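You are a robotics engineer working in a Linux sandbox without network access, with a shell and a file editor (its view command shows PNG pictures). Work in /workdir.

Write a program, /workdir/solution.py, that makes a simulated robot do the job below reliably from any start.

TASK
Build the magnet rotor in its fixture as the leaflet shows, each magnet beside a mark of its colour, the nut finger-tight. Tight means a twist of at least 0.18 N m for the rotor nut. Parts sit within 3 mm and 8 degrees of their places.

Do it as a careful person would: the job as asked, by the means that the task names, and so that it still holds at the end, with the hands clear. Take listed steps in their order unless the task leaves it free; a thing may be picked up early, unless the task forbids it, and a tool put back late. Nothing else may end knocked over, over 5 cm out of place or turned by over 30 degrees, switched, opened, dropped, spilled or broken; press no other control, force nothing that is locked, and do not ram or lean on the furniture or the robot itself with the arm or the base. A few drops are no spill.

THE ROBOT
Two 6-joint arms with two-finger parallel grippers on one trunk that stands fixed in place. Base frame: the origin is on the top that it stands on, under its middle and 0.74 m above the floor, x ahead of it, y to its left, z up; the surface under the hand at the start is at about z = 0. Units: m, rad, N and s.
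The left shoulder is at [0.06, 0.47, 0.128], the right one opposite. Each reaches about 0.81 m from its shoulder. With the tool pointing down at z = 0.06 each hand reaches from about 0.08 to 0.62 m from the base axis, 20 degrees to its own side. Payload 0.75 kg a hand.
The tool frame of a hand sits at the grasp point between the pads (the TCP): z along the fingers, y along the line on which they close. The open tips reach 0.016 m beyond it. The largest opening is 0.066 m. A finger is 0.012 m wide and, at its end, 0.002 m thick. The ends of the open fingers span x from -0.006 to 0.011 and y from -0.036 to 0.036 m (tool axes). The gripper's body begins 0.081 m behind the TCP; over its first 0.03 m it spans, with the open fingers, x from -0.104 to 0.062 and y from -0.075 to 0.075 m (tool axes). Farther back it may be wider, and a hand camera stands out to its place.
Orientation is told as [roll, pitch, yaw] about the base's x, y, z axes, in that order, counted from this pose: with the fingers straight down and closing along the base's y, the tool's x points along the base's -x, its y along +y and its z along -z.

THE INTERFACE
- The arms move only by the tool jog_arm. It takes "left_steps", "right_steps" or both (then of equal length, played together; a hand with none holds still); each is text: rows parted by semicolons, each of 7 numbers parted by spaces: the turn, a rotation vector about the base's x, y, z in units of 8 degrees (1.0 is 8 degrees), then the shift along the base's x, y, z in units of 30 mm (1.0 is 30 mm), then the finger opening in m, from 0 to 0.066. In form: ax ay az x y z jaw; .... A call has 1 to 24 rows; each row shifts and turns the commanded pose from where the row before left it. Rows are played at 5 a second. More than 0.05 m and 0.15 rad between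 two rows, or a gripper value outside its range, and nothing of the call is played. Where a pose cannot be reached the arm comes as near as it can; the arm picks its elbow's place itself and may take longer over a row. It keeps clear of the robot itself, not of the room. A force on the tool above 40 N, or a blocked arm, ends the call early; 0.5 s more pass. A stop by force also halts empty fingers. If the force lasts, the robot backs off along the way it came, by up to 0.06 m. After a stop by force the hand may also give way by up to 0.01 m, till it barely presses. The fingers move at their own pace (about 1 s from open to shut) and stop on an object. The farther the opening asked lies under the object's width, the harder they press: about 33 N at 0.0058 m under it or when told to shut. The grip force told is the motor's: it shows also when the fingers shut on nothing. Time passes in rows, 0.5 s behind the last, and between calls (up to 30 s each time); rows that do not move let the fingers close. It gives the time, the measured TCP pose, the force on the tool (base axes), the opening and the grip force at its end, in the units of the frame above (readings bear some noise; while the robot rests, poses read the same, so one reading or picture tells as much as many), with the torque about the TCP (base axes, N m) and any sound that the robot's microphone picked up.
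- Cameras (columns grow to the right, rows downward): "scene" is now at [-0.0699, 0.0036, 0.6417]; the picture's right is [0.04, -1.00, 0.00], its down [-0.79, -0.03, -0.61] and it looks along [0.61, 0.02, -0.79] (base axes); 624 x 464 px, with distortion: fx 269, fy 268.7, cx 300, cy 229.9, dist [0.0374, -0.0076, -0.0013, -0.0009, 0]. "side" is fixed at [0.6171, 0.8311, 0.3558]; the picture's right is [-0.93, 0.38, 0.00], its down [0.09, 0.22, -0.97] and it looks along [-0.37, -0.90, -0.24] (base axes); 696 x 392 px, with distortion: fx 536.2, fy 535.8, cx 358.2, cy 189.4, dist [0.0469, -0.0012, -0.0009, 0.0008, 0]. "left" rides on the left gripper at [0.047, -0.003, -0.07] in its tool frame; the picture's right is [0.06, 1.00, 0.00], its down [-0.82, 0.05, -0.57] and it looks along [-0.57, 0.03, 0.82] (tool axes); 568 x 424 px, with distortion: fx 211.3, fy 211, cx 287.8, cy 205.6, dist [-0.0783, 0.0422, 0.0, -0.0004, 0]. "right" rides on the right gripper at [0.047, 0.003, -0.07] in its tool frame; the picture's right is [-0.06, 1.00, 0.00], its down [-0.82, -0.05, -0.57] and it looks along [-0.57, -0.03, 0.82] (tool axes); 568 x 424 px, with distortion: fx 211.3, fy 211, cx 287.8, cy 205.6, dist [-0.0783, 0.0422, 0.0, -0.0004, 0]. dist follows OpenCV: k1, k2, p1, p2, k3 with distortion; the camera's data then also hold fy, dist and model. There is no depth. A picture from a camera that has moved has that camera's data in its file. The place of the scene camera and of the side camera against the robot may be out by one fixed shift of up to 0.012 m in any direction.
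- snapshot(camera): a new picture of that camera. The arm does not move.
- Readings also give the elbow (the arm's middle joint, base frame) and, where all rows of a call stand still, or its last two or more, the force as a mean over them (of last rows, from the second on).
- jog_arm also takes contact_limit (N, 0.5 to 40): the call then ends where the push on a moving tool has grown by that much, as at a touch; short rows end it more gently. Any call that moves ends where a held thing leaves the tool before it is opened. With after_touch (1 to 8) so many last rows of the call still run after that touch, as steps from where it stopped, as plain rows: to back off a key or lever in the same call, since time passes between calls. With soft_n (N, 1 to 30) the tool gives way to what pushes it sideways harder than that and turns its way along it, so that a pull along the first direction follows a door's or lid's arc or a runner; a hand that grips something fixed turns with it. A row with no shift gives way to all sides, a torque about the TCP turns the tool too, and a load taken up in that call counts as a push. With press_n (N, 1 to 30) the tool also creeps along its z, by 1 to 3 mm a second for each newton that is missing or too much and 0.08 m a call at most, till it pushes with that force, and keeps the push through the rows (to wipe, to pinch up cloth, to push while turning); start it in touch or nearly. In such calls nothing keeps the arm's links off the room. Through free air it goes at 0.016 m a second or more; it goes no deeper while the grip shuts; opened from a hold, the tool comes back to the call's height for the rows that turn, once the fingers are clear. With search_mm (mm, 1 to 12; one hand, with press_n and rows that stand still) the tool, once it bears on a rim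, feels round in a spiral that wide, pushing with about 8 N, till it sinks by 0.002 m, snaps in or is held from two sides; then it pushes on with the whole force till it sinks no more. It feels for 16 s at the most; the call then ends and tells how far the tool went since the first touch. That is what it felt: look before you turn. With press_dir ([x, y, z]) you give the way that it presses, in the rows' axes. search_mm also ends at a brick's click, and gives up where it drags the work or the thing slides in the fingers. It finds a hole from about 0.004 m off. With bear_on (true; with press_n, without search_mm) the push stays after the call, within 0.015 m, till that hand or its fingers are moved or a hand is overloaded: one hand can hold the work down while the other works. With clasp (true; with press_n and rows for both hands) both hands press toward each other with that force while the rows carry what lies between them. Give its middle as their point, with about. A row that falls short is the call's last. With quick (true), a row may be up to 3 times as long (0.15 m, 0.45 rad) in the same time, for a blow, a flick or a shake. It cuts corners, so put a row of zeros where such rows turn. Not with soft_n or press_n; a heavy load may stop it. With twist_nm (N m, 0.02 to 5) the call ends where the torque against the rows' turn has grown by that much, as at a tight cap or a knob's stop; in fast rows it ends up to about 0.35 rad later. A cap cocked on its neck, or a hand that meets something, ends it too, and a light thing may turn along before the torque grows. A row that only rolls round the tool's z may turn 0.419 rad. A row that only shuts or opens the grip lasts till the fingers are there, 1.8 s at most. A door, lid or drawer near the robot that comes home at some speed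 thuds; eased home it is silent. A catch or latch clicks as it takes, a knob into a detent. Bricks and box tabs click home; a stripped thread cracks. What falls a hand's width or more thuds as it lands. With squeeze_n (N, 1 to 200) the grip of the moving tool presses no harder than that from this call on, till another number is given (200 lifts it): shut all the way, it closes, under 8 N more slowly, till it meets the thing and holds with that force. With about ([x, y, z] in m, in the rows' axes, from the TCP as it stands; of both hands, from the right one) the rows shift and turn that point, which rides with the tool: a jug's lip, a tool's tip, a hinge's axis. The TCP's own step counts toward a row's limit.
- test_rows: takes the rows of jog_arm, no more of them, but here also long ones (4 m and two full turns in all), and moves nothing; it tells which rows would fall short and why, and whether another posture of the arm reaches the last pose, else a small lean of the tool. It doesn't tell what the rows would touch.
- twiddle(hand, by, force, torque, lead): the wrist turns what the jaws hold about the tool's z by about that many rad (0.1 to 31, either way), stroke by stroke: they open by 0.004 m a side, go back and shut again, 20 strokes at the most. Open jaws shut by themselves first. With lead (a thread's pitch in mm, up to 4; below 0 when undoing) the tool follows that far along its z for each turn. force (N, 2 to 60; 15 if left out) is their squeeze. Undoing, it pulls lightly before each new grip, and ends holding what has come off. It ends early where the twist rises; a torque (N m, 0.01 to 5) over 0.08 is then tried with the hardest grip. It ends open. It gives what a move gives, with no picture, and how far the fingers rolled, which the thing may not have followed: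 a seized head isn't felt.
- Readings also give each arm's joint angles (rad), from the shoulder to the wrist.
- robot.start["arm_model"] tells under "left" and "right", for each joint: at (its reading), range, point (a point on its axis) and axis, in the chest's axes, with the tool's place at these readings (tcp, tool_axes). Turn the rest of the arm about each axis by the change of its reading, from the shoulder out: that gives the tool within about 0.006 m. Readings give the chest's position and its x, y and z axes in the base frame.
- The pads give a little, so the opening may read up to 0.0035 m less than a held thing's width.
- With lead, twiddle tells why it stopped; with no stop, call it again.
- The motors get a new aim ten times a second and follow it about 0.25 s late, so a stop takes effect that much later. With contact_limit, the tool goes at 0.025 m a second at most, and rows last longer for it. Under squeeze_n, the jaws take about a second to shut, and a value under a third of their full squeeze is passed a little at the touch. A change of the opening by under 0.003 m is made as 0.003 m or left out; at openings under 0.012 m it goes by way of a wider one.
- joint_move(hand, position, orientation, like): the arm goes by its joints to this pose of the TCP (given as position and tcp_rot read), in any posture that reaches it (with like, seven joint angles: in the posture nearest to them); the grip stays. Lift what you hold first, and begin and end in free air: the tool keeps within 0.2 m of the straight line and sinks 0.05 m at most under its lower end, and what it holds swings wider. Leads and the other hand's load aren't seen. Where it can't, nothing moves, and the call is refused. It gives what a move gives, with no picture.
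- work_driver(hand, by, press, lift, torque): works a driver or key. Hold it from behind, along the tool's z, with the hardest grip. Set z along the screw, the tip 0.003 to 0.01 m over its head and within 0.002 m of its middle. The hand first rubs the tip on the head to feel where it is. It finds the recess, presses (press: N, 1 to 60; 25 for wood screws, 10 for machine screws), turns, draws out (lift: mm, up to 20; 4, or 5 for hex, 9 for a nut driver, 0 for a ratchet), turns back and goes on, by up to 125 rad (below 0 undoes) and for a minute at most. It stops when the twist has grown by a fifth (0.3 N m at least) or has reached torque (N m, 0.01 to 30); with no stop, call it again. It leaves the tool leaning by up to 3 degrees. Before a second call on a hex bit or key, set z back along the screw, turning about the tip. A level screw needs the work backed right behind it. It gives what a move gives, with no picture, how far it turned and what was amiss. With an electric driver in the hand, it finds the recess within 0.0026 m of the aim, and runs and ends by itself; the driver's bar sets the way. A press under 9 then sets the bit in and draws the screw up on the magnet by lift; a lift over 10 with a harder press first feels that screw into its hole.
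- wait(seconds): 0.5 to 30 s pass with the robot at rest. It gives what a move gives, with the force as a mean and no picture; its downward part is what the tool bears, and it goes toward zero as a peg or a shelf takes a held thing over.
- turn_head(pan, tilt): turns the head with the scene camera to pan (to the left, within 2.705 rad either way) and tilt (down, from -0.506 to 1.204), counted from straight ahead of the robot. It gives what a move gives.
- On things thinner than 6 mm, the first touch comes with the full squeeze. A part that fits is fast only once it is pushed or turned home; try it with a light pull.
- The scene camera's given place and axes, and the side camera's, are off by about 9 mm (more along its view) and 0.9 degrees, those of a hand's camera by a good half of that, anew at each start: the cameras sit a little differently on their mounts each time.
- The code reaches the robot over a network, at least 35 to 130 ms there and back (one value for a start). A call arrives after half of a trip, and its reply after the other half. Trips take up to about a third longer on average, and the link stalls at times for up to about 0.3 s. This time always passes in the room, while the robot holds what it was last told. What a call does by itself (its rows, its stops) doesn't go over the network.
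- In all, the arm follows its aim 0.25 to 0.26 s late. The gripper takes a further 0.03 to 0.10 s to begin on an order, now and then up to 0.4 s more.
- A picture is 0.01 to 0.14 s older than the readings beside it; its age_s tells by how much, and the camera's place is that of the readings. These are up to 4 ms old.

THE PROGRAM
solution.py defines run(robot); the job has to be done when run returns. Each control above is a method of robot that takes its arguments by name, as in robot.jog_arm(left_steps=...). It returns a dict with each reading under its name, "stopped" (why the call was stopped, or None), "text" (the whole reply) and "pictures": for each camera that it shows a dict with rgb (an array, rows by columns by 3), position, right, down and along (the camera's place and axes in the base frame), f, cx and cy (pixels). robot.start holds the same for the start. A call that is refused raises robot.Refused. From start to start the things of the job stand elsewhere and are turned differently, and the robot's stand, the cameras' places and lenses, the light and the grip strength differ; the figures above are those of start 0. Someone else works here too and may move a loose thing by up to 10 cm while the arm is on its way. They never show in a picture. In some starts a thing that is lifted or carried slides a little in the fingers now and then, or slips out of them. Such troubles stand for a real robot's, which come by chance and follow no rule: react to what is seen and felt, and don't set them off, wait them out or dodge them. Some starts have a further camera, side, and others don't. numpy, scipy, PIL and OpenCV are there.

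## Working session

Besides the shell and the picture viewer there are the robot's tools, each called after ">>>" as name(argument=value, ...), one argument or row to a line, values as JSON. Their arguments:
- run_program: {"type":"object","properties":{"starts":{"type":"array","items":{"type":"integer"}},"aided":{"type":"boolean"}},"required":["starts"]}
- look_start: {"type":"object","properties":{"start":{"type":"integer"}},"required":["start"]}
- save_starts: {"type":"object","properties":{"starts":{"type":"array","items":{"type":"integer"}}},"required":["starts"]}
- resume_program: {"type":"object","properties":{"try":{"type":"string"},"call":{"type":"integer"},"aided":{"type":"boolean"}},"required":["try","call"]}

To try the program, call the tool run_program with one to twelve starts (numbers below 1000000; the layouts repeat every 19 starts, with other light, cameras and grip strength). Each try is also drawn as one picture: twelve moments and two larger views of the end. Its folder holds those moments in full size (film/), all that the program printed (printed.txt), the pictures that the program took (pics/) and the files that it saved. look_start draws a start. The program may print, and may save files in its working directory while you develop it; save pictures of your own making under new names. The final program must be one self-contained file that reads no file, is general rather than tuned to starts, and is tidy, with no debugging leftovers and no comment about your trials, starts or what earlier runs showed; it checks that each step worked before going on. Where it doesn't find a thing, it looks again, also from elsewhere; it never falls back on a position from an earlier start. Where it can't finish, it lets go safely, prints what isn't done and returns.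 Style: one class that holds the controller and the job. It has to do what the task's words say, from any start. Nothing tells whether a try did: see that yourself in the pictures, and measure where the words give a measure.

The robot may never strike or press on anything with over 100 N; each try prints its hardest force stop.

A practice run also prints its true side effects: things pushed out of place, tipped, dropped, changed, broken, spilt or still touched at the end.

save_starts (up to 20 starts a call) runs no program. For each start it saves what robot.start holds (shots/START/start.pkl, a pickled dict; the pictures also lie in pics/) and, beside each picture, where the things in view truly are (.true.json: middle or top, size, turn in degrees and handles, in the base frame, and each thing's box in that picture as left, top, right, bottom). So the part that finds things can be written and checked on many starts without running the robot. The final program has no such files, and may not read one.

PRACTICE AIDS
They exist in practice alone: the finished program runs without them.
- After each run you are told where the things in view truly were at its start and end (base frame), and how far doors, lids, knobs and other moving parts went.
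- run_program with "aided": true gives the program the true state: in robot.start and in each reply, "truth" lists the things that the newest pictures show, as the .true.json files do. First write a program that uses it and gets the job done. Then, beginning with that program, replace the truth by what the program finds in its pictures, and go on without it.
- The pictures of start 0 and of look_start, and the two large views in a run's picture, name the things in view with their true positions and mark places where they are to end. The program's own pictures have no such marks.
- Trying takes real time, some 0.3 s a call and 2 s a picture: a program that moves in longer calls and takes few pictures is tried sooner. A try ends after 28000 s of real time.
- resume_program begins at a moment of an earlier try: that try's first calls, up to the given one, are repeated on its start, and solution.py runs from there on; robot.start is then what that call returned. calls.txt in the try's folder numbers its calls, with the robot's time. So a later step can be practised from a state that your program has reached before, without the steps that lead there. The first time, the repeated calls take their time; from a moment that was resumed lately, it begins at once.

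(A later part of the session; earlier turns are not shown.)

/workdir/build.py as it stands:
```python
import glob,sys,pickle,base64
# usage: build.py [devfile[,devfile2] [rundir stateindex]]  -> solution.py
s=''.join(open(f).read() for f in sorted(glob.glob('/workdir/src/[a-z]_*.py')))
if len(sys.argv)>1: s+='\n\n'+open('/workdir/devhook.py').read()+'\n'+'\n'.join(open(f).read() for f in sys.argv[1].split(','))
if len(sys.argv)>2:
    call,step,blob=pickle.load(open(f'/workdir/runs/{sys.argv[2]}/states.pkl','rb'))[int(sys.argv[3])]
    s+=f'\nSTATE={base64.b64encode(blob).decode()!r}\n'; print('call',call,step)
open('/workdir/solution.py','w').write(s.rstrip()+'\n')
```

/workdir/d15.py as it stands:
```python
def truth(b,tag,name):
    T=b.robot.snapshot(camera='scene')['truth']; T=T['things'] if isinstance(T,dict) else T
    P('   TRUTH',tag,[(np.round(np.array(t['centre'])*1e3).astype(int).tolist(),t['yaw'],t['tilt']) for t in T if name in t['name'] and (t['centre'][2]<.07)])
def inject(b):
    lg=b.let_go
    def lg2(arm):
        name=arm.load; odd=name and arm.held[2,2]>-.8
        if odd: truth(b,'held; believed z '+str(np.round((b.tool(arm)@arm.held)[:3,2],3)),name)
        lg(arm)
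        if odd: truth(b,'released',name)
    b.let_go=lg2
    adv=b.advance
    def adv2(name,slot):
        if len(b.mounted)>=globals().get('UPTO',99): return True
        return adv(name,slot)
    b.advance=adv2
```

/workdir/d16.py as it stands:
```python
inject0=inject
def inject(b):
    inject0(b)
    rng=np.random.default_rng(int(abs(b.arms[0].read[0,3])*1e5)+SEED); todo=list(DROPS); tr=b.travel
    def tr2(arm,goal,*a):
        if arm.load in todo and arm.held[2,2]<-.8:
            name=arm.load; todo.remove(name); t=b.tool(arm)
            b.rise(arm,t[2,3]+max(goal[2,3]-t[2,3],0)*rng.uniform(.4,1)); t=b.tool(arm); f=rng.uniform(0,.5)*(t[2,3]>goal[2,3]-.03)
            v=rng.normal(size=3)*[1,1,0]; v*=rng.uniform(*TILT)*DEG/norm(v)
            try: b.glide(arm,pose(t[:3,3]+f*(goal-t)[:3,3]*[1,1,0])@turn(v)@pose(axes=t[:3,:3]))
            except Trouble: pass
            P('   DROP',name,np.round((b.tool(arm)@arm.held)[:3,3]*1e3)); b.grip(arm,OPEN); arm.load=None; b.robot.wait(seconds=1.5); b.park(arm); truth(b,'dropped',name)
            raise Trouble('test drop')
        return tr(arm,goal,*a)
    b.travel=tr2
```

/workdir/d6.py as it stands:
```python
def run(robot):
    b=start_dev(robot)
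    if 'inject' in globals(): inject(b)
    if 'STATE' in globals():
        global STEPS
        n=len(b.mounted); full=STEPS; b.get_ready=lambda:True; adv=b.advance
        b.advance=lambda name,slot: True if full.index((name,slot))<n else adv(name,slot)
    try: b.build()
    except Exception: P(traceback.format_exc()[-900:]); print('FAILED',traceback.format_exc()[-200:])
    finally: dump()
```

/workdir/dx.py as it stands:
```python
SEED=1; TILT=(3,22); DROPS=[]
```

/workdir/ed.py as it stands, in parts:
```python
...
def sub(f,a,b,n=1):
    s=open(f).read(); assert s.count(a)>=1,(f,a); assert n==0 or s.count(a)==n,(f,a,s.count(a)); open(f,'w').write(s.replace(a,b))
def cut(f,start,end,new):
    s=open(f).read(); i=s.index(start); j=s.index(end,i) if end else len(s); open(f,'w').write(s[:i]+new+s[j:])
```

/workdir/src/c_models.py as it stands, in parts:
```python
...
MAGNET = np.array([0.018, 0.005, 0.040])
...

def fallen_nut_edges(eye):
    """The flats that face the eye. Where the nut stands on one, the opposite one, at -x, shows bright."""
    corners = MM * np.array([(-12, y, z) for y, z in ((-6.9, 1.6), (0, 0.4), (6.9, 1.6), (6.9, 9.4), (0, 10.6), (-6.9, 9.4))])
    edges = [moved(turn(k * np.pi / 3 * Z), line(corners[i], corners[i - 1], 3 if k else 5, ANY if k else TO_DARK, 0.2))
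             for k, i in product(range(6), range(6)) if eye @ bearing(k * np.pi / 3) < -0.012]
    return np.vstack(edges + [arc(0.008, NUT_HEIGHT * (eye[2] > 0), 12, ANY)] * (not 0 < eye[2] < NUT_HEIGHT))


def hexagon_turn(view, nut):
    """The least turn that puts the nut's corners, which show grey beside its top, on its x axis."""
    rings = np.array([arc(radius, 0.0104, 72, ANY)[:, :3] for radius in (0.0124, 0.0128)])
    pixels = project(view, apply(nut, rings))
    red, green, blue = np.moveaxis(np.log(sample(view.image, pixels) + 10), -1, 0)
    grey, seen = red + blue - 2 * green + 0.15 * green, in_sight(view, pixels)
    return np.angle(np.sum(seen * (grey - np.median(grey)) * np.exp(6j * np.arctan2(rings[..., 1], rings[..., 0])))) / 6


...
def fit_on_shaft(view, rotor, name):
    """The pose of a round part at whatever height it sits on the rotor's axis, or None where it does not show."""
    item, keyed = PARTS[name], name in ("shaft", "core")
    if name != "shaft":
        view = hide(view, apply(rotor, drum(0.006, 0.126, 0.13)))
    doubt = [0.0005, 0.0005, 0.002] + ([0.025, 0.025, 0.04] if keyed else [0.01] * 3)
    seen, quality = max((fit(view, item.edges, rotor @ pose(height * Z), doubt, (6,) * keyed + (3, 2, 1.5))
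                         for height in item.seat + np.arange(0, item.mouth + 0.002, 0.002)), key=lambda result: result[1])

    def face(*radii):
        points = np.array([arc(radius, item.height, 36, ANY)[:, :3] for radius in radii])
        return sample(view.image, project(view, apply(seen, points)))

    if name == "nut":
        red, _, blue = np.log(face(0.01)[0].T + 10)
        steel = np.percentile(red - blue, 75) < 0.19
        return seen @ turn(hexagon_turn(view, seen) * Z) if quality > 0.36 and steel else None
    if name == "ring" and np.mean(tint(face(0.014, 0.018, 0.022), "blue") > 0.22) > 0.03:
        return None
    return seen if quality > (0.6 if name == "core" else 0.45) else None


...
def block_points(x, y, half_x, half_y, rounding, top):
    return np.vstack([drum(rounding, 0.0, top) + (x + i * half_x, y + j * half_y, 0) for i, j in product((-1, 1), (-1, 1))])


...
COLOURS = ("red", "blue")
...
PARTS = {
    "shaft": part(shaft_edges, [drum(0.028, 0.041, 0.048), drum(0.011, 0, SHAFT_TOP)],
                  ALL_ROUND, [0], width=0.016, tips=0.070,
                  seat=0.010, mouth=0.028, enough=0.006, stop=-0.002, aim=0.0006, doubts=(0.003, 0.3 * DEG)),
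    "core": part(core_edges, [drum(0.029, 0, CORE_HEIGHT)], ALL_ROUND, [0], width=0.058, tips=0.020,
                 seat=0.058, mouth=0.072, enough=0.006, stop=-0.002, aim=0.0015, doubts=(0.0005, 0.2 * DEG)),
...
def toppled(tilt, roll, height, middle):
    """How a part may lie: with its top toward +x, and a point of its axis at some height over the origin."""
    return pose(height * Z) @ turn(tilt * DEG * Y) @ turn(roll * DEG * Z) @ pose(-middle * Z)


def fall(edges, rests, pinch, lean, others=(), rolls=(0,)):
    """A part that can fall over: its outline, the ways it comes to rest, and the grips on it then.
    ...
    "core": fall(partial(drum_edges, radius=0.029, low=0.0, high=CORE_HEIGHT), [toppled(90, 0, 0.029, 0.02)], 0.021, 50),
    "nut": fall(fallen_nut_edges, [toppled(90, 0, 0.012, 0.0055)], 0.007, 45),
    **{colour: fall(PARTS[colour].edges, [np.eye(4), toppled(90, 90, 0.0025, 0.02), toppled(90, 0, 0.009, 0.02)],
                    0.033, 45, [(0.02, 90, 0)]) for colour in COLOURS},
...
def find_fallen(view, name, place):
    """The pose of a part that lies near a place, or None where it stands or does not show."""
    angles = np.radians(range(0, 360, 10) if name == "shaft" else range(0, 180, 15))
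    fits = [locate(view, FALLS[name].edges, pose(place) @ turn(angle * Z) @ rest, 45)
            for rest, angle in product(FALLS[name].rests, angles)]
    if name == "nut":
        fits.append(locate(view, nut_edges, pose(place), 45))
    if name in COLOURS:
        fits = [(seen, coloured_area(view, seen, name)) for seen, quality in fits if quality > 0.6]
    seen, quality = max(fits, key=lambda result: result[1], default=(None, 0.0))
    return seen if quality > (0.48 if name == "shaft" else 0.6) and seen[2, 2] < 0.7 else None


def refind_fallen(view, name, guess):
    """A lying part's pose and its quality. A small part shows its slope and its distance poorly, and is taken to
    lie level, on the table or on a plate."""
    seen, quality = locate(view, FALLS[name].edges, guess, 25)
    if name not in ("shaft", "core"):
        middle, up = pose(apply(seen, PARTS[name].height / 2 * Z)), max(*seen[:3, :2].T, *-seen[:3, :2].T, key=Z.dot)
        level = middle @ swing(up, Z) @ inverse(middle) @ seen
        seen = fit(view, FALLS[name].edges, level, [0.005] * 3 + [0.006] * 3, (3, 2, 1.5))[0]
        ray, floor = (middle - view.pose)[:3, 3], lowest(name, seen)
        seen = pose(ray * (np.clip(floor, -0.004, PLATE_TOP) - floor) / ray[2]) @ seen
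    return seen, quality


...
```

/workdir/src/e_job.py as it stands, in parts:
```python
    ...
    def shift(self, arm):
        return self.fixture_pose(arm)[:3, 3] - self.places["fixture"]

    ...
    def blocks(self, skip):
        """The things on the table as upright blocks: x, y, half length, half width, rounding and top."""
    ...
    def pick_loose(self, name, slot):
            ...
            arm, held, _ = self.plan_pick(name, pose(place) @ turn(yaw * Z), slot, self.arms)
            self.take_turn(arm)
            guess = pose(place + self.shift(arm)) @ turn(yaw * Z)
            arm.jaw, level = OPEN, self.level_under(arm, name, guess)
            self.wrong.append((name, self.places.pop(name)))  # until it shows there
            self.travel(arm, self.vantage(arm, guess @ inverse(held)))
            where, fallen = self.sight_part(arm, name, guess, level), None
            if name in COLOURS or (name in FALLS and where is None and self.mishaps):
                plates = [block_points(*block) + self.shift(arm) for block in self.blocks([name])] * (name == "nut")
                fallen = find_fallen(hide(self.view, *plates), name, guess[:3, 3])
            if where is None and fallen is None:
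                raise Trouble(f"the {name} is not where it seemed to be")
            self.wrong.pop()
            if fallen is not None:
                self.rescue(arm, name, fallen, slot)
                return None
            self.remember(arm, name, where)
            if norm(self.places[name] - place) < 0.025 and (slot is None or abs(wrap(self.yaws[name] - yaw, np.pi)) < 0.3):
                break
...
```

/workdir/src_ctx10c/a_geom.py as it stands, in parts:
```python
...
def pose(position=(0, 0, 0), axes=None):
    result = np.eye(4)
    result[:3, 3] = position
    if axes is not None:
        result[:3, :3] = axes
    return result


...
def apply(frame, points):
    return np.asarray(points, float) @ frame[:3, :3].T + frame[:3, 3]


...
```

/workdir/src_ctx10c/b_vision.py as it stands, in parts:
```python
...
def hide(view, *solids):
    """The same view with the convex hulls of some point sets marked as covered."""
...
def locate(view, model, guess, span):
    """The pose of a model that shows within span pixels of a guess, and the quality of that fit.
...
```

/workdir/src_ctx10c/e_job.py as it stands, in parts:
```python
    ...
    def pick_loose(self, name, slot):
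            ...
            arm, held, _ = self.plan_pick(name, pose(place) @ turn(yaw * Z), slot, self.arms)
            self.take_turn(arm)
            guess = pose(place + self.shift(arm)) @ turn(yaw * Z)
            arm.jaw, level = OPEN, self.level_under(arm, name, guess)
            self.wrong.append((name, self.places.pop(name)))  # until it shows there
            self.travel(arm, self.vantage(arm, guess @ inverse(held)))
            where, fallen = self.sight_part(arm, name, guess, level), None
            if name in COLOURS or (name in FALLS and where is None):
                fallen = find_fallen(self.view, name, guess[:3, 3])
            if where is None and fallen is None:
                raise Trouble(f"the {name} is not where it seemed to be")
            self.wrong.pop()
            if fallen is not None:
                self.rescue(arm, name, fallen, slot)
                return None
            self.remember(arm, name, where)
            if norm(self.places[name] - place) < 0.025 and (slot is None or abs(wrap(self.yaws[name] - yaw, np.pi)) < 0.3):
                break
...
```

View /workdir/runs/059_start122/film.png

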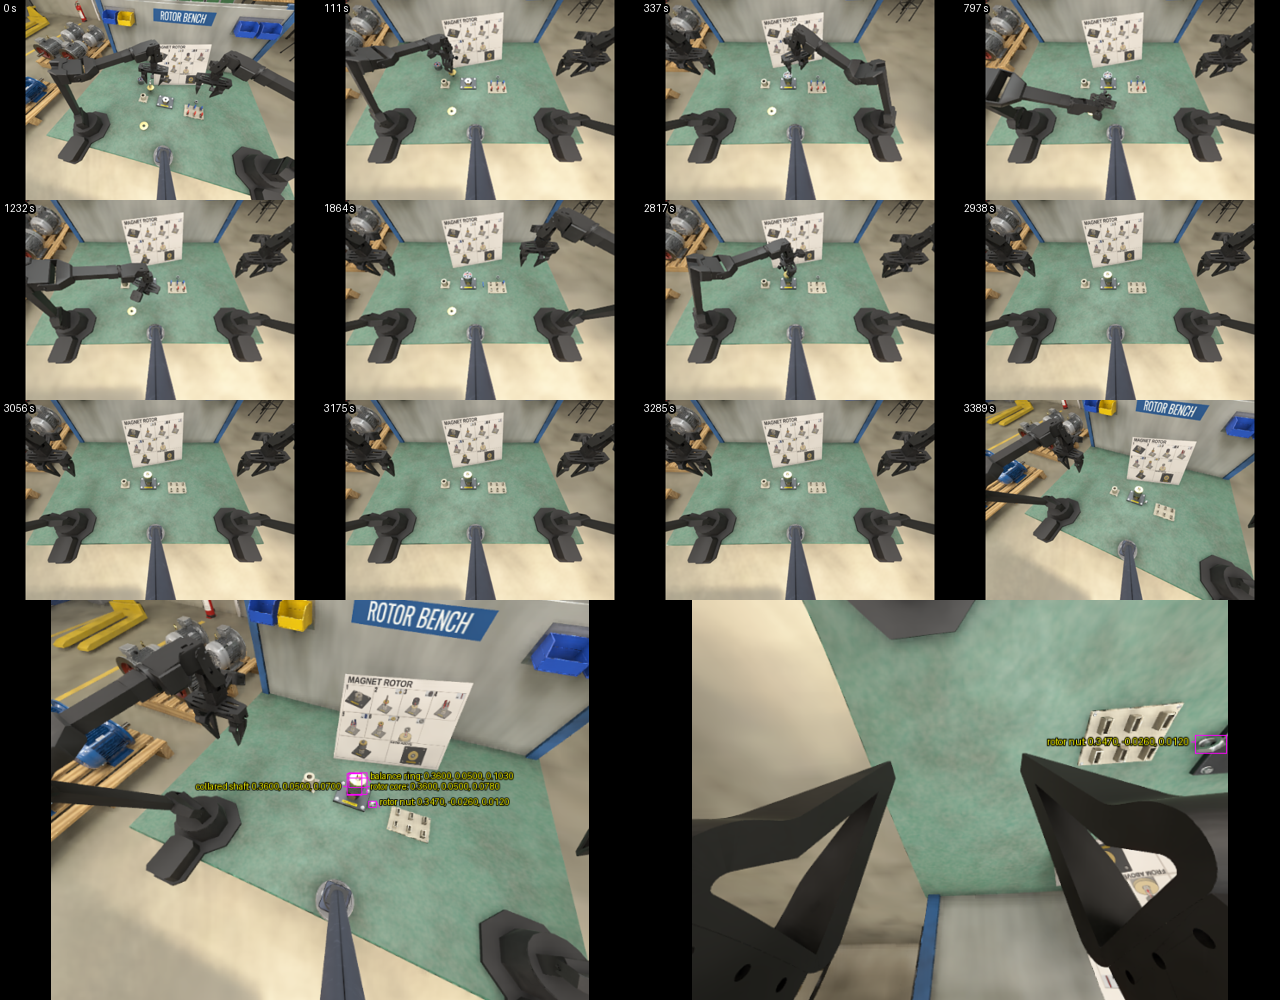

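```bash
cd /workdir && grep -n "core is no longer" -A3 runs/058_start125/log.txt | cut -c1-200; cat > e5.py <<'EOF'
from ed import *
cut(M,'def fallen_nut_edges(eye):','def hexagon_turn(','')
sub(M,'''    "nut": fall(fallen_nut_edges, [toppled(90, 0, 0.012, 0.0055)], 0.007, 45),
''','')
sub(M,'''    if name == "nut":
        fits.append(locate(view, nut_edges, pose(place), 45))
''','')
sub(M,'''    """A lying part's pose and its quality. A small part shows its slope and its distance poorly, and is taken to
    lie level, on the table or on a plate."""''','''    """A lying part's pose and its quality. A magnet shows its slope and its distance poorly, and is taken to lie
    level, on the table or on a plate."""''')
sub(M,'''    if name not in ("shaft", "core"):
        middle, up = pose(apply(seen, PARTS[name].height / 2 * Z)),''','''    if name in COLOURS:
        middle, up = pose(apply(seen, MAGNET * Z / 2)),''')
sub(J,'''                plates = [block_points(*block) + self.shift(arm) for block in self.blocks([name])] * (name == "nut")
                fallen = find_fallen(hide(self.view, *plates), name, guess[:3, 3])
''','''                fallen = find_fallen(self.view, name, guess[:3, 3])
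''')
EOF
cat ed.py; python e5.py && python build.py && python lint.py; sed -n 112,122p src/c_models.py; cat -n src/d_arm.py
```

```text
42:!!!!! the core is no longer where it was ['fp2', 'advance', 'fetch', 'pick_loose']
43-===== core None [1]
44-572 survey fixture[278 -50] tray[ 240 -258] stand[264 124] core[122  32] ring[238  46] nut[ 440 -220]
45-572 plan_pick core right direct=True lean 0
M,S,D,J,H='src/c_models.py','src/c_search.py','src/d_arm.py','src/e_job.py','devhook.py'
B='src/b_vision.py'
def sub(f,a,b,n=1):
    s=open(f).read(); assert s.count(a)>=1,(f,a); assert n==0 or s.count(a)==n,(f,a,s.count(a)); open(f,'w').write(s.replace(a,b))
def cut(f,start,end,new):
    s=open(f).read(); i=s.index(start); j=s.index(end,i) if end else len(s); open(f,'w').write(s[:i]+new+s[j:])
unused local smooth in slide
unused local corners in oblong
unused local flat in fixture_edges
unused local end in magnet_height
unused local corners in finger_solids
unused local ys in slab
unused local pivot in nudge
unused local sight in calibrate_camera
unused local view in survey
unused local aside in travel
unused local middle in plan_spot
unused local radius in plan_spot
unused globals ['magnet_edges', 'run']
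unknown attrs set() unused {'__init__', 'build'}
def nut_edges(eye):
    far = heading(-eye)
    return np.vstack([arc(0.01144, NUT_HEIGHT, 36, ANY), arc(0.00844, NUT_HEIGHT, 12, ANY, far - 1.9, far + 1.9),
                      arc(0.00703, 0.0095, 24, ANY), arc(0.00703, 0.0016, 8, ANY, far - 0.8, far + 0.8)])


def hexagon_turn(view, nut):
    """The least turn that puts the nut's corners, which show grey beside its top, on its x axis."""
    rings = np.array([arc(radius, 0.0104, 72, ANY)[:, :3] for radius in (0.0124, 0.0128)])
    pixels = project(view, apply(nut, rings))
    red, green, blue = np.moveaxis(np.log(sample(view.image, pixels) + 10), -1, 0)
     1	# ---------------------------------------------------------------- arm kinematics
     2	
     3	REAL_JOINTS = [0, 1, 3, 4, 5, 6]
     4	LAST_JOINT = np.eye(6)[5]
     5	LEAST_ELBOW, LEAST_AIM = 0.52, 0.42  # the arm is straight at an elbow angle of 0.19
     6	FRICTION = np.array([0.002, 0.012, 0.006, 0.003, 0.004, 0.002])
     7	PLAY = np.array([0.2, 0.3, 0.3, 1.5, 1.5, 1.0]) * DEG
     8	OPEN, HOVER, CARRY = 0.066, 0.165, 0.08
     9	LEVEL, ON_AXIS, IN_PLACE = [2, 3, 4], [0, 1, 2, 3, 4], [0, 1, 2, 3, 4, 5]  # which of x, y, z and the turns are known
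    10	
    11	
    12	def to_chain(model, chest):
    13	    """An arm's joints. The arms are mirror images: sense times the last joint's angle grows clockwise from above."""
    14	    axes = np.array(model["axis"])[REAL_JOINTS]
    15	    return SimpleNamespace(axes=axes / norm(axes)[:, None], sense=np.sign(axes[0, 2]),
    16	                           points=np.array(model["point"])[REAL_JOINTS] + chest,
    17	                           zero=np.array(model["at"])[REAL_JOINTS], limits=np.array(model["range"])[REAL_JOINTS],
    18	                           tool=pose(np.add(model["tcp"], chest),
    19	                                     Rotation.from_matrix(np.transpose(model["tool_axes"])).as_matrix()))
    20	
    21	
    22	def forward(chain, joints):
    23	    """The tool's pose, and how it shifts and turns with each joint."""
    24	    frame, axes, points = np.eye(4), [], []
    25	    for axis, point, angle in zip(chain.axes, chain.points, joints - chain.zero):
    26	        axes.append(frame[:3, :3] @ axis)
    27	        points.append(apply(frame, point))
    28	        frame = frame @ pose(point) @ turn(angle * axis) @ pose(-point)
    29	    frame = frame @ chain.tool
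    30	    return frame, np.c_[np.cross(axes, frame[:3, 3] - points), axes].T
    31	
    32	
    33	def solve(chain, goal, seed=None):
    34	    """Joint angles for a pose of the tool, or None where there are none."""
    35	    if seed is None:
    36	        waist = heading(goal[:3, 3] - chain.points[1])
    37	        seed = [chain.sense * waist, 0.4, 1.3, 0.0, 1.2, chain.sense * wrap(waist - heading(goal[:3, 1]) + np.pi / 2)]
    38	    joints = np.array(seed, float)
    39	    for _ in range(30):
    40	        frame, slopes = forward(chain, joints)
    41	        miss = gap(frame, goal)
    42	        if np.abs(miss).max() < 2e-6:
    43	            return joints
    44	        step = np.linalg.solve(slopes.T @ slopes + 1e-7 * np.eye(6), slopes.T @ miss)
    45	        joints += step * min(1.0, 0.4 / np.abs(step).max())
    46	    return None
    47	
    48	
    49	def within_reach(chain, joints):
    50	    return (joints is not None and joints[2] > LEAST_ELBOW
    51	            and (joints > chain.limits[:, 0] + 0.1).all() and (joints < chain.limits[:, 1] - 0.1).all())
    52	
    53	
    54	class Trouble(Exception):
    55	    """A step did not work out."""
    56	
    57	
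    58	# ---------------------------------------------------------------- controller and job
    59	
    60	class RotorBuilder:
    61	    """Drives the two arms by sight and builds the rotor with them."""
    62	
    63	    def __init__(self, robot):
    64	        self.robot = robot
    65	        self.arms = [self.new_arm(side) for side in ("right", "left")]
    66	        self.note(robot.start)
    67	        for arm in self.arms:
    68	            arm.aim = arm.joints.copy()
    69	            arm.lens = inverse(arm.read) @ to_view(robot.start["pictures"][arm.side]).pose
    70	        self.places, self.yaws, self.wrong, self.leaflet, self.view = {}, {}, [], None, None
    71	        self.pockets = {colour: tray_pockets(colour) for colour in COLOURS}
    72	        self.mounted, self.slots, self.post = [], [], None
    73	        self.mishaps, self.raisings, self.misled, self.tight = 0, 0, False, False
    74	
    75	    def new_arm(self, side):
    76	        """A joint rests where its aim, less its sag and the lead that friction takes up, puts it.
    77	
    78	        errors: offsets of the six joints, the camera's mounting error, and the fixture's x, y and yaw."""
    79	        start = self.robot.start
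    80	        doubt = np.r_[np.array([1, 1.5, 1.5, 2, 2, 2]) * DEG, [0.0004] * 3, [0.5 * DEG] * 3, 0.02, 0.02, 2 * DEG]
    81	        return SimpleNamespace(side=side, chain=to_chain(start["arm_model"][side], start["chest position"]),
    82	                               jaw=OPEN, load=None, knows_fixture=False, adrift=False, barred=[], sag=np.zeros(6),
    83	                               lead=np.zeros(6), mount=np.eye(4), errors=np.zeros(15), doubt=np.diag(doubt ** 2))
    84	
    85	    # ------------------------------------------------------------ moving
    86	
    87	    def note(self, reply):
    88	        for arm in self.arms:
    89	            axes = Rotation.from_euler("xyz", reply[arm.side + "_tcp_rot"]).as_matrix() @ DOWN
    90	            arm.joints = np.array(reply[arm.side + "_joint angles"])[REAL_JOINTS]
    91	            arm.width, arm.force = reply[arm.side + "_width"], np.array(reply[arm.side + "_wrist_force"])
    92	            arm.twist = reply[arm.side + "_moment"][2]
    93	            self.note_pose(arm, pose(reply[arm.side + "_position"], axes))
    94	        return reply
    95	
    96	    def note_pose(self, arm, read):
    97	        joints = solve(arm.chain, read, arm.joints)
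    98	        arm.read, arm.joints = read, arm.joints if joints is None else joints
    99	
   100	    def tool(self, arm):
   101	        """Where the tool truly is, as far as its camera has shown."""
   102	        return forward(arm.chain, arm.joints + arm.errors[:6])[0]
   103	
   104	    def play(self, arm, aims, **options):
   105	        """Takes the commanded pose through a list of joint aims."""
   106	        rows, last = [], forward(arm.chain, arm.aim)[0]
   107	        aims = np.array(aims)
   108	        aims[:, 2] = np.maximum(aims[:, 2], LEAST_AIM)
   109	        for aim in aims:
   110	            following = forward(arm.chain, aim)[0]
   111	            step, last = gap(last, following), following
   112	            count = int(max(norm(step[:3]) / 0.046, norm(step[3:]) / 0.145)) + 1
   113	            units = np.r_[step[3:] / (8 * DEG), step[:3] / 0.03] / count
   114	            rows += [" ".join(f"{value:.4f}" for value in (*units, arm.jaw))] * count
   115	        arm.aim = aims[-1]
   116	        for first in range(0, len(rows), 24):
   117	            reply = self.note(self.robot.jog_arm(**{arm.side + "_steps": ";".join(rows[first:first + 24])}, **options))
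   118	            why = reply["stopped"]
   119	            if not why and "out of reach" in reply["text"]:
   120	                why = "it came too near the robot's body"
   121	                arm.barred.append(self.tool(arm))
   122	            if why:
   123	                arm.aim, arm.sag, arm.lead, arm.adrift = arm.joints.copy(), np.zeros(6), np.zeros(6), True
   124	                if "left the tool" in why:
   125	                    arm.load = None
   126	                raise Trouble(f"the {arm.side} arm was stopped: {why}")
   127	
   128	    def renew_aim(self, arm):
   129	        """A stop shifts the commanded pose by an unknown amount. This sets it to the aim again."""
   130	        aim, arm.adrift = forward(arm.chain, arm.aim)[0], False
   131	        angles = Rotation.from_matrix(aim[:3, :3] @ DOWN).as_euler("xyz")
   132	        self.note(self.robot.joint_move(hand=arm.side, position=aim[:3, 3].tolist(), orientation=angles.tolist(),
   133	                                        like=np.insert(arm.aim, 2, 0.0).tolist()))
   134	
   135	    def track(self, arm, joints, goal, pace):
   136	        """True joint angles along a straight line to a goal."""
   137	        last, origin, track = solve(arm.chain, goal), forward(arm.chain, joints)[0][:3, 3], [joints]
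   138	        if last is None:
   139	            raise Trouble(f"the {arm.side} arm cannot reach {np.round(goal[:3, 3], 3)}")
   140	        count = int(max(norm(goal[:3, 3] - origin) / pace, np.abs(last - joints).max() / 0.13)) + 1
   141	        for share in np.arange(1, count + 1) / count:
   142	            seed = joints + share * (last - joints)
   143	            frame = pose(origin + share * (goal[:3, 3] - origin), forward(arm.chain, seed)[0][:3, :3])
   144	            solved = solve(arm.chain, frame, seed)
   145	            track.append(seed if solved is None else solved)
   146	        return np.array(track)
   147	
   148	    def glide(self, arm, goal, pace=0.03, free=True):
   149	        """Moves along a straight line, leading each joint by its friction. Free moves teach the sag.
   150	
   151	        A stretched arm with a load bends slowly, since its friction then reads as a hard push."""
   152	        track, aims = self.track(arm, arm.joints + arm.errors[:6], goal, pace) - arm.errors[:6], []
   153	        for step, joints in zip(np.diff(track, axis=0), track[1:]):
   154	            arm.lead = arm.lead + (np.sign(step) * FRICTION - arm.lead) * np.minimum(np.abs(step) / 0.003, 1)
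   155	            count = 1 + int(bool(arm.load) * (step[1] < 0) * max(step[2], 0) / max(0.015, 0.15 * (joints[2] - 0.7)))
   156	            aims += [joints - step * rest / count + arm.sag + arm.lead for rest in reversed(range(count))]
   157	        self.play(arm, aims + aims[-1:] * (1 + (pace > 0.01)))
   158	        travel = norm((track[-1] - track[0])[:3])
   159	        arm.doubt[:6, :6] += np.eye(6) * (0.006 * norm(track[-1] - track[0])) ** 2
   160	        if free:
   161	            arm.sag = np.clip(arm.sag + (0.9 if travel > 0.1 else 0.6) * (track[-1] - arm.joints), -0.1, 0.1)
   162	
   163	    def settle(self, arm, goal, held, within=0.002, pace=0.01):
   164	        """Brings a thing at some pose in the hand to rest near a goal."""
   165	        for _ in range(4):
   166	            miss = gap(self.tool(arm) @ held, goal)
   167	            if norm(miss[:3] * [1, 1, 0.6]) < within and norm(miss[3:]) < 8 * within:
   168	                return
   169	            self.glide(arm, goal @ inverse(held), pace)
   170	
   171	    def nudge(self, arm, held, *moves):
   172	        """Takes the aim through small shifts and turns of a thing at some pose in the hand."""
   173	        aim = forward(arm.chain, arm.aim)[0]
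   174	        pivot = pose((aim @ held)[:3, 3])
   175	        aims = [solve(arm.chain, pivot @ twist(move) @ inverse(pivot) @ aim, arm.aim) for move in moves]
   176	        if any(joints is None for joints in aims):
   177	            raise Trouble(f"the {arm.side} arm is at the end of its reach")
   178	        self.play(arm, aims + aims[-1:])
   179	
   180	    def sink(self, arm, seat, held, end=0.0, step=0.0018, gain=0.5, force=5.0, rolls=()):
   181	        """Comes down over a seat in short steps, correcting the way after each, to the height end or until
   182	        it presses with some force. There it tries rolls to and fro. Returns how far the thing is from the seat."""
   183	        miss, owed, rolls = gap(self.tool(arm) @ held, seat), 0.0, list(rolls)
   184	        free = max(arm.force[2], 2.0)
   185	        while -miss[2] > end + 0.0005:
   186	            down = min(step if owed < step else 0.0018, 0.0008 - miss[2] - end)
   187	            if owed < 0.002 or (owed < 0.014 and arm.force[2] < free + force):
   188	                self.nudge(arm, held, np.r_[gain * miss[:2], -down, 0, 0, gain * miss[5] * (abs(miss[5]) > 0.008)])
   189	            elif rolls and -miss[2] > end + 0.0045:
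   190	                down, roll = 0.0, rolls.pop(0)
   191	                self.nudge(arm, held, *([0, 0, 0, 0, 0, roll * np.sin(phase)] for phase in np.arange(1, 17) * np.pi / 8))
   192	            else:
   193	                break
   194	            before, miss = miss, gap(self.tool(arm) @ held, seat)
   195	            sunk = miss[2] - before[2]
   196	            owed = max(owed + down - sunk, 0.0) * (0.6 if sunk > 0.0008 else 1.0)
   197	        return -miss[:3]
   198	
   199	    def ease(self, arm):
   200	        """Takes the downward push off, so that the hand stays where it is when the fingers open."""
   201	        self.nudge(arm, np.eye(4), [0, 0, np.clip((arm.force[2] - 1) / 1100, 0.002, 0.014), 0, 0, 0])
   202	
   203	    def roll(self, arm, angle, **options):
   204	        """Turns the hand clockwise by its last joint alone. Returns whether it got there without a stop."""
   205	        shares = np.linspace(0, 1, int(abs(angle) / 0.14) + 2)[1:]
   206	        try:
   207	            self.play(arm, [arm.aim + share * angle * arm.chain.sense * LAST_JOINT for share in (*shares, 1.0)], **options)
   208	        except Trouble:
   209	            return False
   210	        return True
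   211	
   212	    def grip(self, arm, opening, **options):
   213	        arm.jaw = opening
   214	        self.play(arm, [arm.aim] * 3, **options)
   215	
   216	    # ------------------------------------------------------------ seeing
   217	
   218	    def snap(self, arm):
   219	        view = to_view(self.robot.snapshot(camera=arm.side)["pictures"][arm.side])
   220	        self.note_pose(arm, view.pose @ inverse(arm.lens))
   221	        return view
   222	
   223	    def calibrate_camera(self, arm):
   224	        """Finds how the hand's camera sits on its mount from where the open fingers show."""
   225	        def model(eye):
   226	            return finger_edges(arm.width)
   227	
   228	        for least in (0.9, 0.87, 0.8, 0.65):
   229	            view = self.snap(arm)
   230	            sight = arm.read[:3, 3] - view.pose[:3, 3]
   231	            guesses = [slide(view, model, pose(share * sight) @ arm.read, 50) for share in np.linspace(-0.3, 0.3, 11)]
   232	            seen, quality = max((fit(view, model, guess, [0.01] * 3 + [0.008] * 3, (5, 3, 2, 1.5)) for guess in guesses),
   233	                                key=lambda result: result[1])
   234	            if quality > least:
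   235	                arm.mount = inverse(seen) @ arm.read
   236	                return
   237	            self.roll(arm, -0.6 * arm.chain.sense * np.sign(arm.joints[5]))
   238	        raise Trouble(f"the {arm.side} camera does not show the fingers clearly")
   239	
   240	    def camera_pose(self, arm):
   241	        return self.tool(arm) @ twist(arm.errors[6:12]) @ arm.mount @ arm.lens
   242	
   243	    def look(self, arm):
   244	        """A picture from the hand, with the camera's true place and the fingers marked as covering."""
   245	        view = self.snap(arm)
   246	        view.pose = self.camera_pose(arm)
   247	        return hide(view, *(apply(self.tool(arm), finger) for finger in finger_solids(arm.width)))
   248	
   249	    def learn_errors(self, arm, view, seen, level=0.0, doubts=(0.0005, 0.2 * DEG), known=LEVEL):
   250	        """Corrects the arm's errors by a thing that stands upright at a given level, or is even a landmark.
   251	
   252	        A great surprise is put down to play in the joints. Returns the thing's pose after the correction."""
   253	        tool, slopes = forward(arm.chain, arm.joints + arm.errors[:6])
   254	        slopes = np.c_[slopes, np.kron(np.eye(2), tool[:3, :3]), -np.eye(6)[:, [0, 1, 5]]]
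   255	        slopes[:3, :12] += np.cross(slopes[3:, :12].T, seen[:3, 3] - tool[:3, 3]).T
   256	        expected = upright(pose(seen[:3, 3] * [1, 1, 0], seen[:3, :3])) if known == LEVEL else self.fixture_pose(arm)
   257	        miss, slopes = gap(seen, pose(level * Z) @ expected)[known], slopes[known]
   258	        noise = np.diag(np.repeat(doubts, 3)[known] ** 2)
   259	        if miss @ np.linalg.solve(slopes @ arm.doubt @ slopes.T + noise, miss) > 4 * len(known):
   260	            arm.doubt += np.diag(np.r_[PLAY, np.zeros(6), [0.003 * (known != LEVEL)] * 2, 0.0] ** 2)
   261	        gain = arm.doubt @ slopes.T @ np.linalg.inv(slopes @ arm.doubt @ slopes.T + noise)
   262	        arm.errors += gain @ miss
   263	        arm.doubt -= gain @ slopes @ arm.doubt
   264	        before, view.pose = view.pose, self.camera_pose(arm)
   265	        return view.pose @ inverse(before) @ seen
   266	
   267	    def fixture_pose(self, arm):
   268	        return pose([*arm.errors[12:14], 0.0]) @ turn(arm.errors[14] * Z)
```

```bash
cd /workdir && rm -rf src_ctx11a && cp -r src src_ctx11a && echo "SEED=3; TILT=(3,22); DROPS=['shaft','core','red','blue','ring','nut']" > dx.py; python build.py d6.py,d15.py,d16.py,dx.py; df -h /workdir | tail -1
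```

```text
/dev/vda        252G   27G   56G  33% /
```

>>> run_program(
  starts=[126,127,128,129,130,131],
  aided=true,
)

```text
start 126: the program ran to its end; ended at 2126 s after 1475 calls; force stops 0; side effects: none; picture: runs/060_start126/film.png
truly, at the start (base frame, m): collared shaft middle [0.401, 0.202, 0.06], turned 57.0 degrees; rotor core middle [0.111, 0.323, 0.02], turned -139.0 degrees; red magnet middle [0.249, -0.116, 0.026], turned -90.0 degrees; blue magnet middle [0.301, -0.116, 0.026], turned -90.0 degrees; red magnet middle [0.249, -0.16, 0.026], turned -90.0 degrees; blue magnet middle [0.301, -0.16, 0.026], turned -90.0 degrees; red magnet middle [0.249, -0.204, 0.026], turned -90.0 degrees; blue magnet middle [0.301, -0.204, 0.026], turned -90.0 degrees; balance ring middle [0.13, 0.154, 0.005], turned 129.0 degrees; rotor nut middle [0.409, 0.023, 0.006], turned -75.0 degrees; leaflet middle [0.587, 0.118, 0.133], turned -97.0 degrees
truly, at the end (base frame, m): collared shaft middle [0.31, 0.05, 0.07], turned -91.0 degrees; rotor core middle [0.31, 0.05, 0.078], turned -92.0 degrees; red magnet middle [0.322, 0.068, 0.078], turned 58.0 degrees; blue magnet middle [0.332, 0.049, 0.078], turned -2.0 degrees; red magnet middle [0.29, 0.05, 0.078], turned -2.0 degrees; blue magnet middle [0.301, 0.068, 0.078], turned 118.0 degrees; red magnet middle [0.321, 0.031, 0.078], turned 119.0 degrees; blue magnet middle [0.299, 0.032, 0.078], turned 58.0 degrees; balance ring middle [0.31, 0.05, 0.103], turned 148.0 degrees; rotor nut middle [0.31, 0.05, 0.113], turned 37.0 degrees
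Trouble: test drop
Trouble: test drop
Trouble: test drop
Trouble: test drop
Trouble: test drop
Trouble: test drop
The rotor is built and its nut is tight.

start 127: the program ran to its end; ended at 818 s after 430 calls; force stops 0; side effects: pm core is still touched; picture: runs/060_start127/film.png
truly, at the start (base frame, m): collared shaft middle [0.124, -0.077, 0.06], turned 140.0 degrees; rotor core middle [0.16, 0.09, 0.02], turned 34.0 degrees; red magnet middle [0.149, -0.166, 0.026], turned -90.0 degrees; blue magnet middle [0.201, -0.166, 0.026], turned -90.0 degrees; red magnet middle [0.149, -0.21, 0.026], turned -90.0 degrees; blue magnet middle [0.201, -0.21, 0.026], turned -90.0 degrees; red magnet middle [0.149, -0.254, 0.026], turned -90.0 degrees; blue magnet middle [0.201, -0.254, 0.026], turned -90.0 degrees; balance ring middle [0.251, 0.236, 0.005], turned -158.0 degrees; rotor nut middle [0.25, -0.12, 0.006], turned 9.0 degrees; leaflet middle [0.5, -0.051, 0.133], turned -83.0 degrees
truly, at the end (base frame, m): collared shaft middle [0.21, 0.0, 0.07], turned -92.0 degrees; rotor core middle [0.031, 0.33, 0.029], turned 105.0 degrees; red magnet middle [0.149, -0.166, 0.026], turned -90.0 degrees; blue magnet middle [0.201, -0.166, 0.026], turned -90.0 degrees; red magnet middle [0.149, -0.21, 0.026], turned -90.0 degrees; blue magnet middle [0.201, -0.21, 0.026], turned -90.0 degrees; red magnet middle [0.149, -0.254, 0.026], turned -90.0 degrees; blue magnet middle [0.201, -0.254, 0.026], turned -90.0 degrees; balance ring middle [0.251, 0.236, 0.005], turned -158.0 degrees; rotor nut middle [0.25, -0.12, 0.006], turned 9.0 degrees
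Trouble: test drop
Trouble: test drop
Trouble: the left arm was stopped: it came too near the robot's body
Trouble: the fallen core cannot be stood up
Trouble: the fallen core cannot be stood up
Trouble: the fallen core cannot be stood up
Trouble: the fallen core cannot be stood up
Trouble: the fallen core cannot be stood up
Trouble: the fallen core cannot be stood up
Trouble: the fallen core cannot be stood up
Trouble: the fallen core cannot be stood up
Trouble: the fallen core cannot be stood up
Trouble: the fallen core cannot be stood up
Trouble: the fallen core cannot be stood up
Trouble: the fallen core cannot be stood up
Trouble: the fallen core cannot be stood up
Trouble: the fallen core cannot be stood up
Not done: fitting the core, red magnet, red magnet, red magnet, blue magnet, blue magnet, blue magnet, ring, nut.

start 128: the program ran to its end; ended at 1824 s after 1198 calls; force stops 0; side effects: none; picture: runs/060_start128/film.png
truly, at the start (base frame, m): collared shaft middle [0.344, 0.337, 0.06], turned 136.0 degrees; rotor core middle [0.177, 0.276, 0.02], turned 164.0 degrees; red magnet middle [0.199, -0.066, 0.026], turned -90.0 degrees; blue magnet middle [0.251, -0.066, 0.026], turned -90.0 degrees; red magnet middle [0.199, -0.11, 0.026], turned -90.0 degrees; blue magnet middle [0.251, -0.11, 0.026], turned -90.0 degrees; red magnet middle [0.199, -0.154, 0.026], turned -90.0 degrees; blue magnet middle [0.251, -0.154, 0.026], turned -90.0 degrees; balance ring middle [0.348, 0.12, 0.005], turned -126.0 degrees; rotor nut middle [0.348, 0.0, 0.006], turned 177.0 degrees; leaflet middle [0.6, 0.104, 0.133], turned -85.0 degrees
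truly, at the end (base frame, m): collared shaft middle [0.26, 0.1, 0.07], turned -90.0 degrees; rotor core middle [0.26, 0.099, 0.078], turned -90.0 degrees; red magnet middle [0.271, 0.118, 0.078], turned 60.0 degrees; blue magnet middle [0.281, 0.099, 0.078], turned -180.0 degrees; red magnet middle [0.239, 0.099, 0.078], turned 180.0 degrees; blue magnet middle [0.249, 0.118, 0.078], turned 120.0 degrees; red magnet middle [0.27, 0.081, 0.078], turned 120.0 degrees; blue magnet middle [0.25, 0.082, 0.078], turned -120.0 degrees; balance ring middle [0.341, 0.117, 0.005], turned -150.0 degrees; rotor nut middle [0.348, 0.0, 0.006], turned 177.0 degrees
Trouble: test drop
Trouble: test drop
Trouble: test drop
Trouble: test drop
Trouble: test drop
Trouble: the ring is not where it seemed to be
Trouble: the ring is not where it seemed to be
Trouble: the ring is not where it seemed to be
Trouble: the ring is not where it seemed to be
Trouble: the ring is not where it seemed to be
Trouble: the ring is not where it seemed to be
Trouble: the ring is not where it seemed to be
Trouble: the left arm was stopped: it came too near the robot's body
Trouble: the left arm was stopped: it came too near the robot's body
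Trouble: the left arm was stopped: it came too near the robot's body
Trouble: the left arm was stopped: it came too near the robot's body
Trouble: the left arm was stopped: it came too near the robot's body
Trouble: the left arm was stopped: it came too near the robot's body
Trouble: the left arm was stopped: it came too near the robot's body
Trouble: the left arm was stopped: it came too near the robot's body
Trouble: the left arm was stopped: it came too near the robot's body
Trouble: the left arm was stopped: it came too near the robot's body
Trouble: the left arm was stopped: it came too near the robot's body
Trouble: the left arm was stopped: it came too near the robot's body
Not done: drawing the hands back.
Not done: fitting the ring, nut.

start 129: the program ran to its end; ended at 2683 s after 1596 calls; force stops 2, the hardest at 48 N; side effects: none; picture: runs/060_start129/film.png
truly, at the start (base frame, m): collared shaft middle [0.155, 0.312, 0.06], turned -47.0 degrees; rotor core middle [0.241, 0.138, 0.02], turned -38.0 degrees; red magnet middle [0.049, -0.116, 0.026], turned -90.0 degrees; blue magnet middle [0.101, -0.116, 0.026], turned -90.0 degrees; red magnet middle [0.049, -0.16, 0.026], turned -90.0 degrees; blue magnet middle [0.101, -0.16, 0.026], turned -90.0 degrees; red magnet middle [0.049, -0.204, 0.026], turned -90.0 degrees; blue magnet middle [0.101, -0.204, 0.026], turned -90.0 degrees; balance ring middle [0.263, 0.343, 0.005], turned -169.0 degrees; rotor nut middle [0.175, 0.032, 0.006], turned -121.0 degrees; leaflet middle [0.439, 0.072, 0.133], turned -99.0 degrees
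truly, at the end (base frame, m): collared shaft middle [0.11, 0.05, 0.07], turned -91.0 degrees; rotor core middle [0.11, 0.05, 0.078], turned -92.0 degrees; red magnet middle [0.121, 0.068, 0.078], turned 58.0 degrees; blue magnet middle [0.131, 0.049, 0.078], turned -2.0 degrees; red magnet middle [0.089, 0.05, 0.078], turned 178.0 degrees; blue magnet middle [0.1, 0.068, 0.078], turned -62.0 degrees; red magnet middle [0.12, 0.031, 0.078], turned 118.0 degrees; blue magnet middle [0.099, 0.032, 0.078], turned 57.0 degrees; balance ring middle [0.11, 0.05, 0.103], turned 172.0 degrees; rotor nut middle [0.175, 0.032, 0.006], turned -121.0 degrees; leaflet middle [0.439, 0.072, 0.133], turned -99.0 degrees
Trouble: test drop
Trouble: the left arm was stopped: stopped in row 2 (left hand): the force on the tool passed its limit at 48 N (the readings are from after the stop); the commanded pose is now the measured one
Trouble: the shaft is no longer where it was
Trouble: the left arm was stopped: it came too near the robot's body
Trouble: the left arm was stopped: stopped in row 8 (left hand): the force on the tool passed its limit at 48 N (the readings are from after the stop); the commanded pose is now the measured one
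Trouble: the left arm was stopped: it came too near the robot's body
Trouble: the fallen shaft is no longer where it was
Trouble: the shaft is no longer where it was
Trouble: the fallen shaft is no longer where it was
Trouble: the fallen shaft is no longer where it was
Trouble: the fingers did not close on the shaft
Trouble: the shaft is no longer where it was
Trouble: test drop
Trouble: the core is no longer where it was
Trouble: test drop
Trouble: test drop
Trouble: test drop
Trouble: the nut is not where it seemed to be
Trouble: the nut is not where it seemed to be
Trouble: the nut is not where it seemed to be
Trouble: the nut is not where it seemed to be
Trouble: the nut is not where it seemed to be
Trouble: the nut is not where it seemed to be
Trouble: the nut is not where it seemed to be
Trouble: the nut is no longer where it was
Trouble: the nut is not where it seemed to be
Trouble: the nut is not where it seemed to be
Trouble: the nut is not where it seemed to be
Trouble: the nut is not where it seemed to be
Trouble: the nut is not where it seemed to be
Trouble: the nut is not where it seemed to be
Trouble: the nut is not where it seemed to be
Trouble: the nut is not where it seemed to be
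Not done: fitting the nut.

start 130: the program ran to its end; ended at 1856 s after 1250 calls; force stops 0; side effects: none; picture: runs/060_start130/film.png
truly, at the start (base frame, m): collared shaft middle [0.17, 0.04, 0.06], turned 102.0 degrees; rotor core middle [0.364, 0.017, 0.02], turned -31.0 degrees; red magnet middle [0.199, -0.266, 0.026], turned -90.0 degrees; blue magnet middle [0.251, -0.266, 0.026], turned -90.0 degrees; red magnet middle [0.199, -0.31, 0.026], turned -90.0 degrees; blue magnet middle [0.251, -0.31, 0.026], turned -90.0 degrees; red magnet middle [0.199, -0.354, 0.026], turned -90.0 degrees; blue magnet middle [0.251, -0.354, 0.026], turned -90.0 degrees; balance ring middle [0.318, 0.17, 0.005], turned -35.0 degrees; rotor nut middle [0.265, -0.227, 0.006], turned -27.0 degrees
truly, at the end (base frame, m): collared shaft middle [0.26, -0.1, 0.07], turned -90.0 degrees; rotor core middle [0.261, -0.1, 0.078], turned -90.0 degrees; red magnet middle [0.271, -0.082, 0.078], turned 60.0 degrees; blue magnet middle [0.281, -0.1, 0.078], turned -180.0 degrees; red magnet middle [0.239, -0.1, 0.078], turned 0.0 degrees; blue magnet middle [0.25, -0.081, 0.078], turned -60.0 degrees; red magnet middle [0.271, -0.118, 0.078], turned -60.0 degrees; blue magnet middle [0.25, -0.118, 0.078], turned 60.0 degrees; balance ring middle [0.26, -0.1, 0.103], turned -54.0 degrees; rotor nut middle [0.247, -0.213, 0.012], turned -10.0 degrees
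Trouble: test drop
Trouble: the fingers did not close on the shaft
Trouble: the fingers did not close on the shaft
Trouble: test drop
Trouble: test drop
Trouble: test drop
Trouble: test drop
Trouble: the left arm was stopped: stopped in row 6 (left hand): the held thing left the tool; the commanded pose is now the measured one
Trouble: test drop
Trouble: the nut is not where it seemed to be
Trouble: the nut is not where it seemed to be
Trouble: the nut is not where it seemed to be
Trouble: the nut is not where it seemed to be
Trouble: the nut is not where it seemed to be
Trouble: the nut is not where it seemed to be
Trouble: the nut is no longer where it was
Trouble: the nut is not where it seemed to be
Trouble: the nut is not where it seemed to be
Trouble: the nut is not where it seemed to be
Trouble: the left arm was stopped: it came too near the robot's body
Trouble: the left arm was stopped: it came too near the robot's body
Trouble: the left arm was stopped: it came too near the robot's body
Trouble: the left arm was stopped: it came too near the robot's body
Trouble: the left arm was stopped: it came too near the robot's body
Trouble: the left arm was stopped: it came too near the robot's body
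Trouble: the left arm was stopped: it came too near the robot's body
Trouble: the left arm was stopped: it came too near the robot's body
Trouble: the left arm was stopped: it came too near the robot's body
Not done: drawing the hands back.
Not done: fitting the nut.

start 131: the program ran to its end; ended at 181 s after 104 calls; force stops 0; side effects: pm shaft is still touched; picture: runs/060_start131/film.png
truly, at the start (base frame, m): collared shaft middle [0.232, 0.233, 0.06], turned 118.0 degrees; rotor core middle [0.134, 0.32, 0.02], turned -144.0 degrees; red magnet middle [0.099, -0.216, 0.026], turned -90.0 degrees; blue magnet middle [0.151, -0.216, 0.026], turned -90.0 degrees; red magnet middle [0.099, -0.26, 0.026], turned -90.0 degrees; blue magnet middle [0.151, -0.26, 0.026], turned -90.0 degrees; red magnet middle [0.099, -0.304, 0.026], turned -90.0 degrees; blue magnet middle [0.151, -0.304, 0.026], turned -90.0 degrees; balance ring middle [0.071, 0.125, 0.005], turned 120.0 degrees; rotor nut middle [0.211, -0.309, 0.006], turned 39.0 degrees; leaflet middle [0.403, -0.105, 0.133], turned -79.0 degrees
truly, at the end (base frame, m): collared shaft middle [0.241, 0.078, 0.202], turned -44.0 degrees; rotor core middle [0.134, 0.32, 0.02], turned -144.0 degrees; red magnet middle [0.099, -0.216, 0.026], turned -90.0 degrees; blue magnet middle [0.151, -0.216, 0.026], turned -90.0 degrees; red magnet middle [0.099, -0.26, 0.026], turned -90.0 degrees; blue magnet middle [0.151, -0.26, 0.026], turned -90.0 degrees; red magnet middle [0.099, -0.304, 0.026], turned -90.0 degrees; blue magnet middle [0.151, -0.304, 0.026], turned -90.0 degrees; balance ring middle [0.071, 0.125, 0.005], turned 120.0 degrees; rotor nut middle [0.211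, -0.309, 0.006], turned 39.0 degrees; leaflet middle [0.403, -0.105, 0.133], turned -80.0 degrees
Trouble: test drop
Trouble: there is no free spot for the shaft
Trouble: there is no free spot for the shaft
Trouble: there is no free spot for the shaft
Trouble: there is no free spot for the shaft
Trouble: there is no free spot for the shaft
Trouble: there is no free spot for the shaft
Trouble: there is no free spot for the shaft
Trouble: there is no free spot for the shaft
Trouble: there is no free spot for the shaft
Trouble: there is no free spot for the shaft
Trouble: there is no free spot for the shaft
Trouble: there is no free spot for the shaft
Trouble: there is no free spot for the shaft
Trouble: there is no free spot for the shaft
Trouble: there is no free spot for the shaft
Trouble: there is no free spot for the shaft
Trouble: there is no free spot for the shaft
Trouble: there is no free spot for the shaft
Trouble: there is no free spot for the shaft
Not done: drawing the hands back.
Not done: fitting the shaft, core, red magnet, red magnet, red magnet, blue magnet, blue magnet, blue magnet, ring, nut.
```

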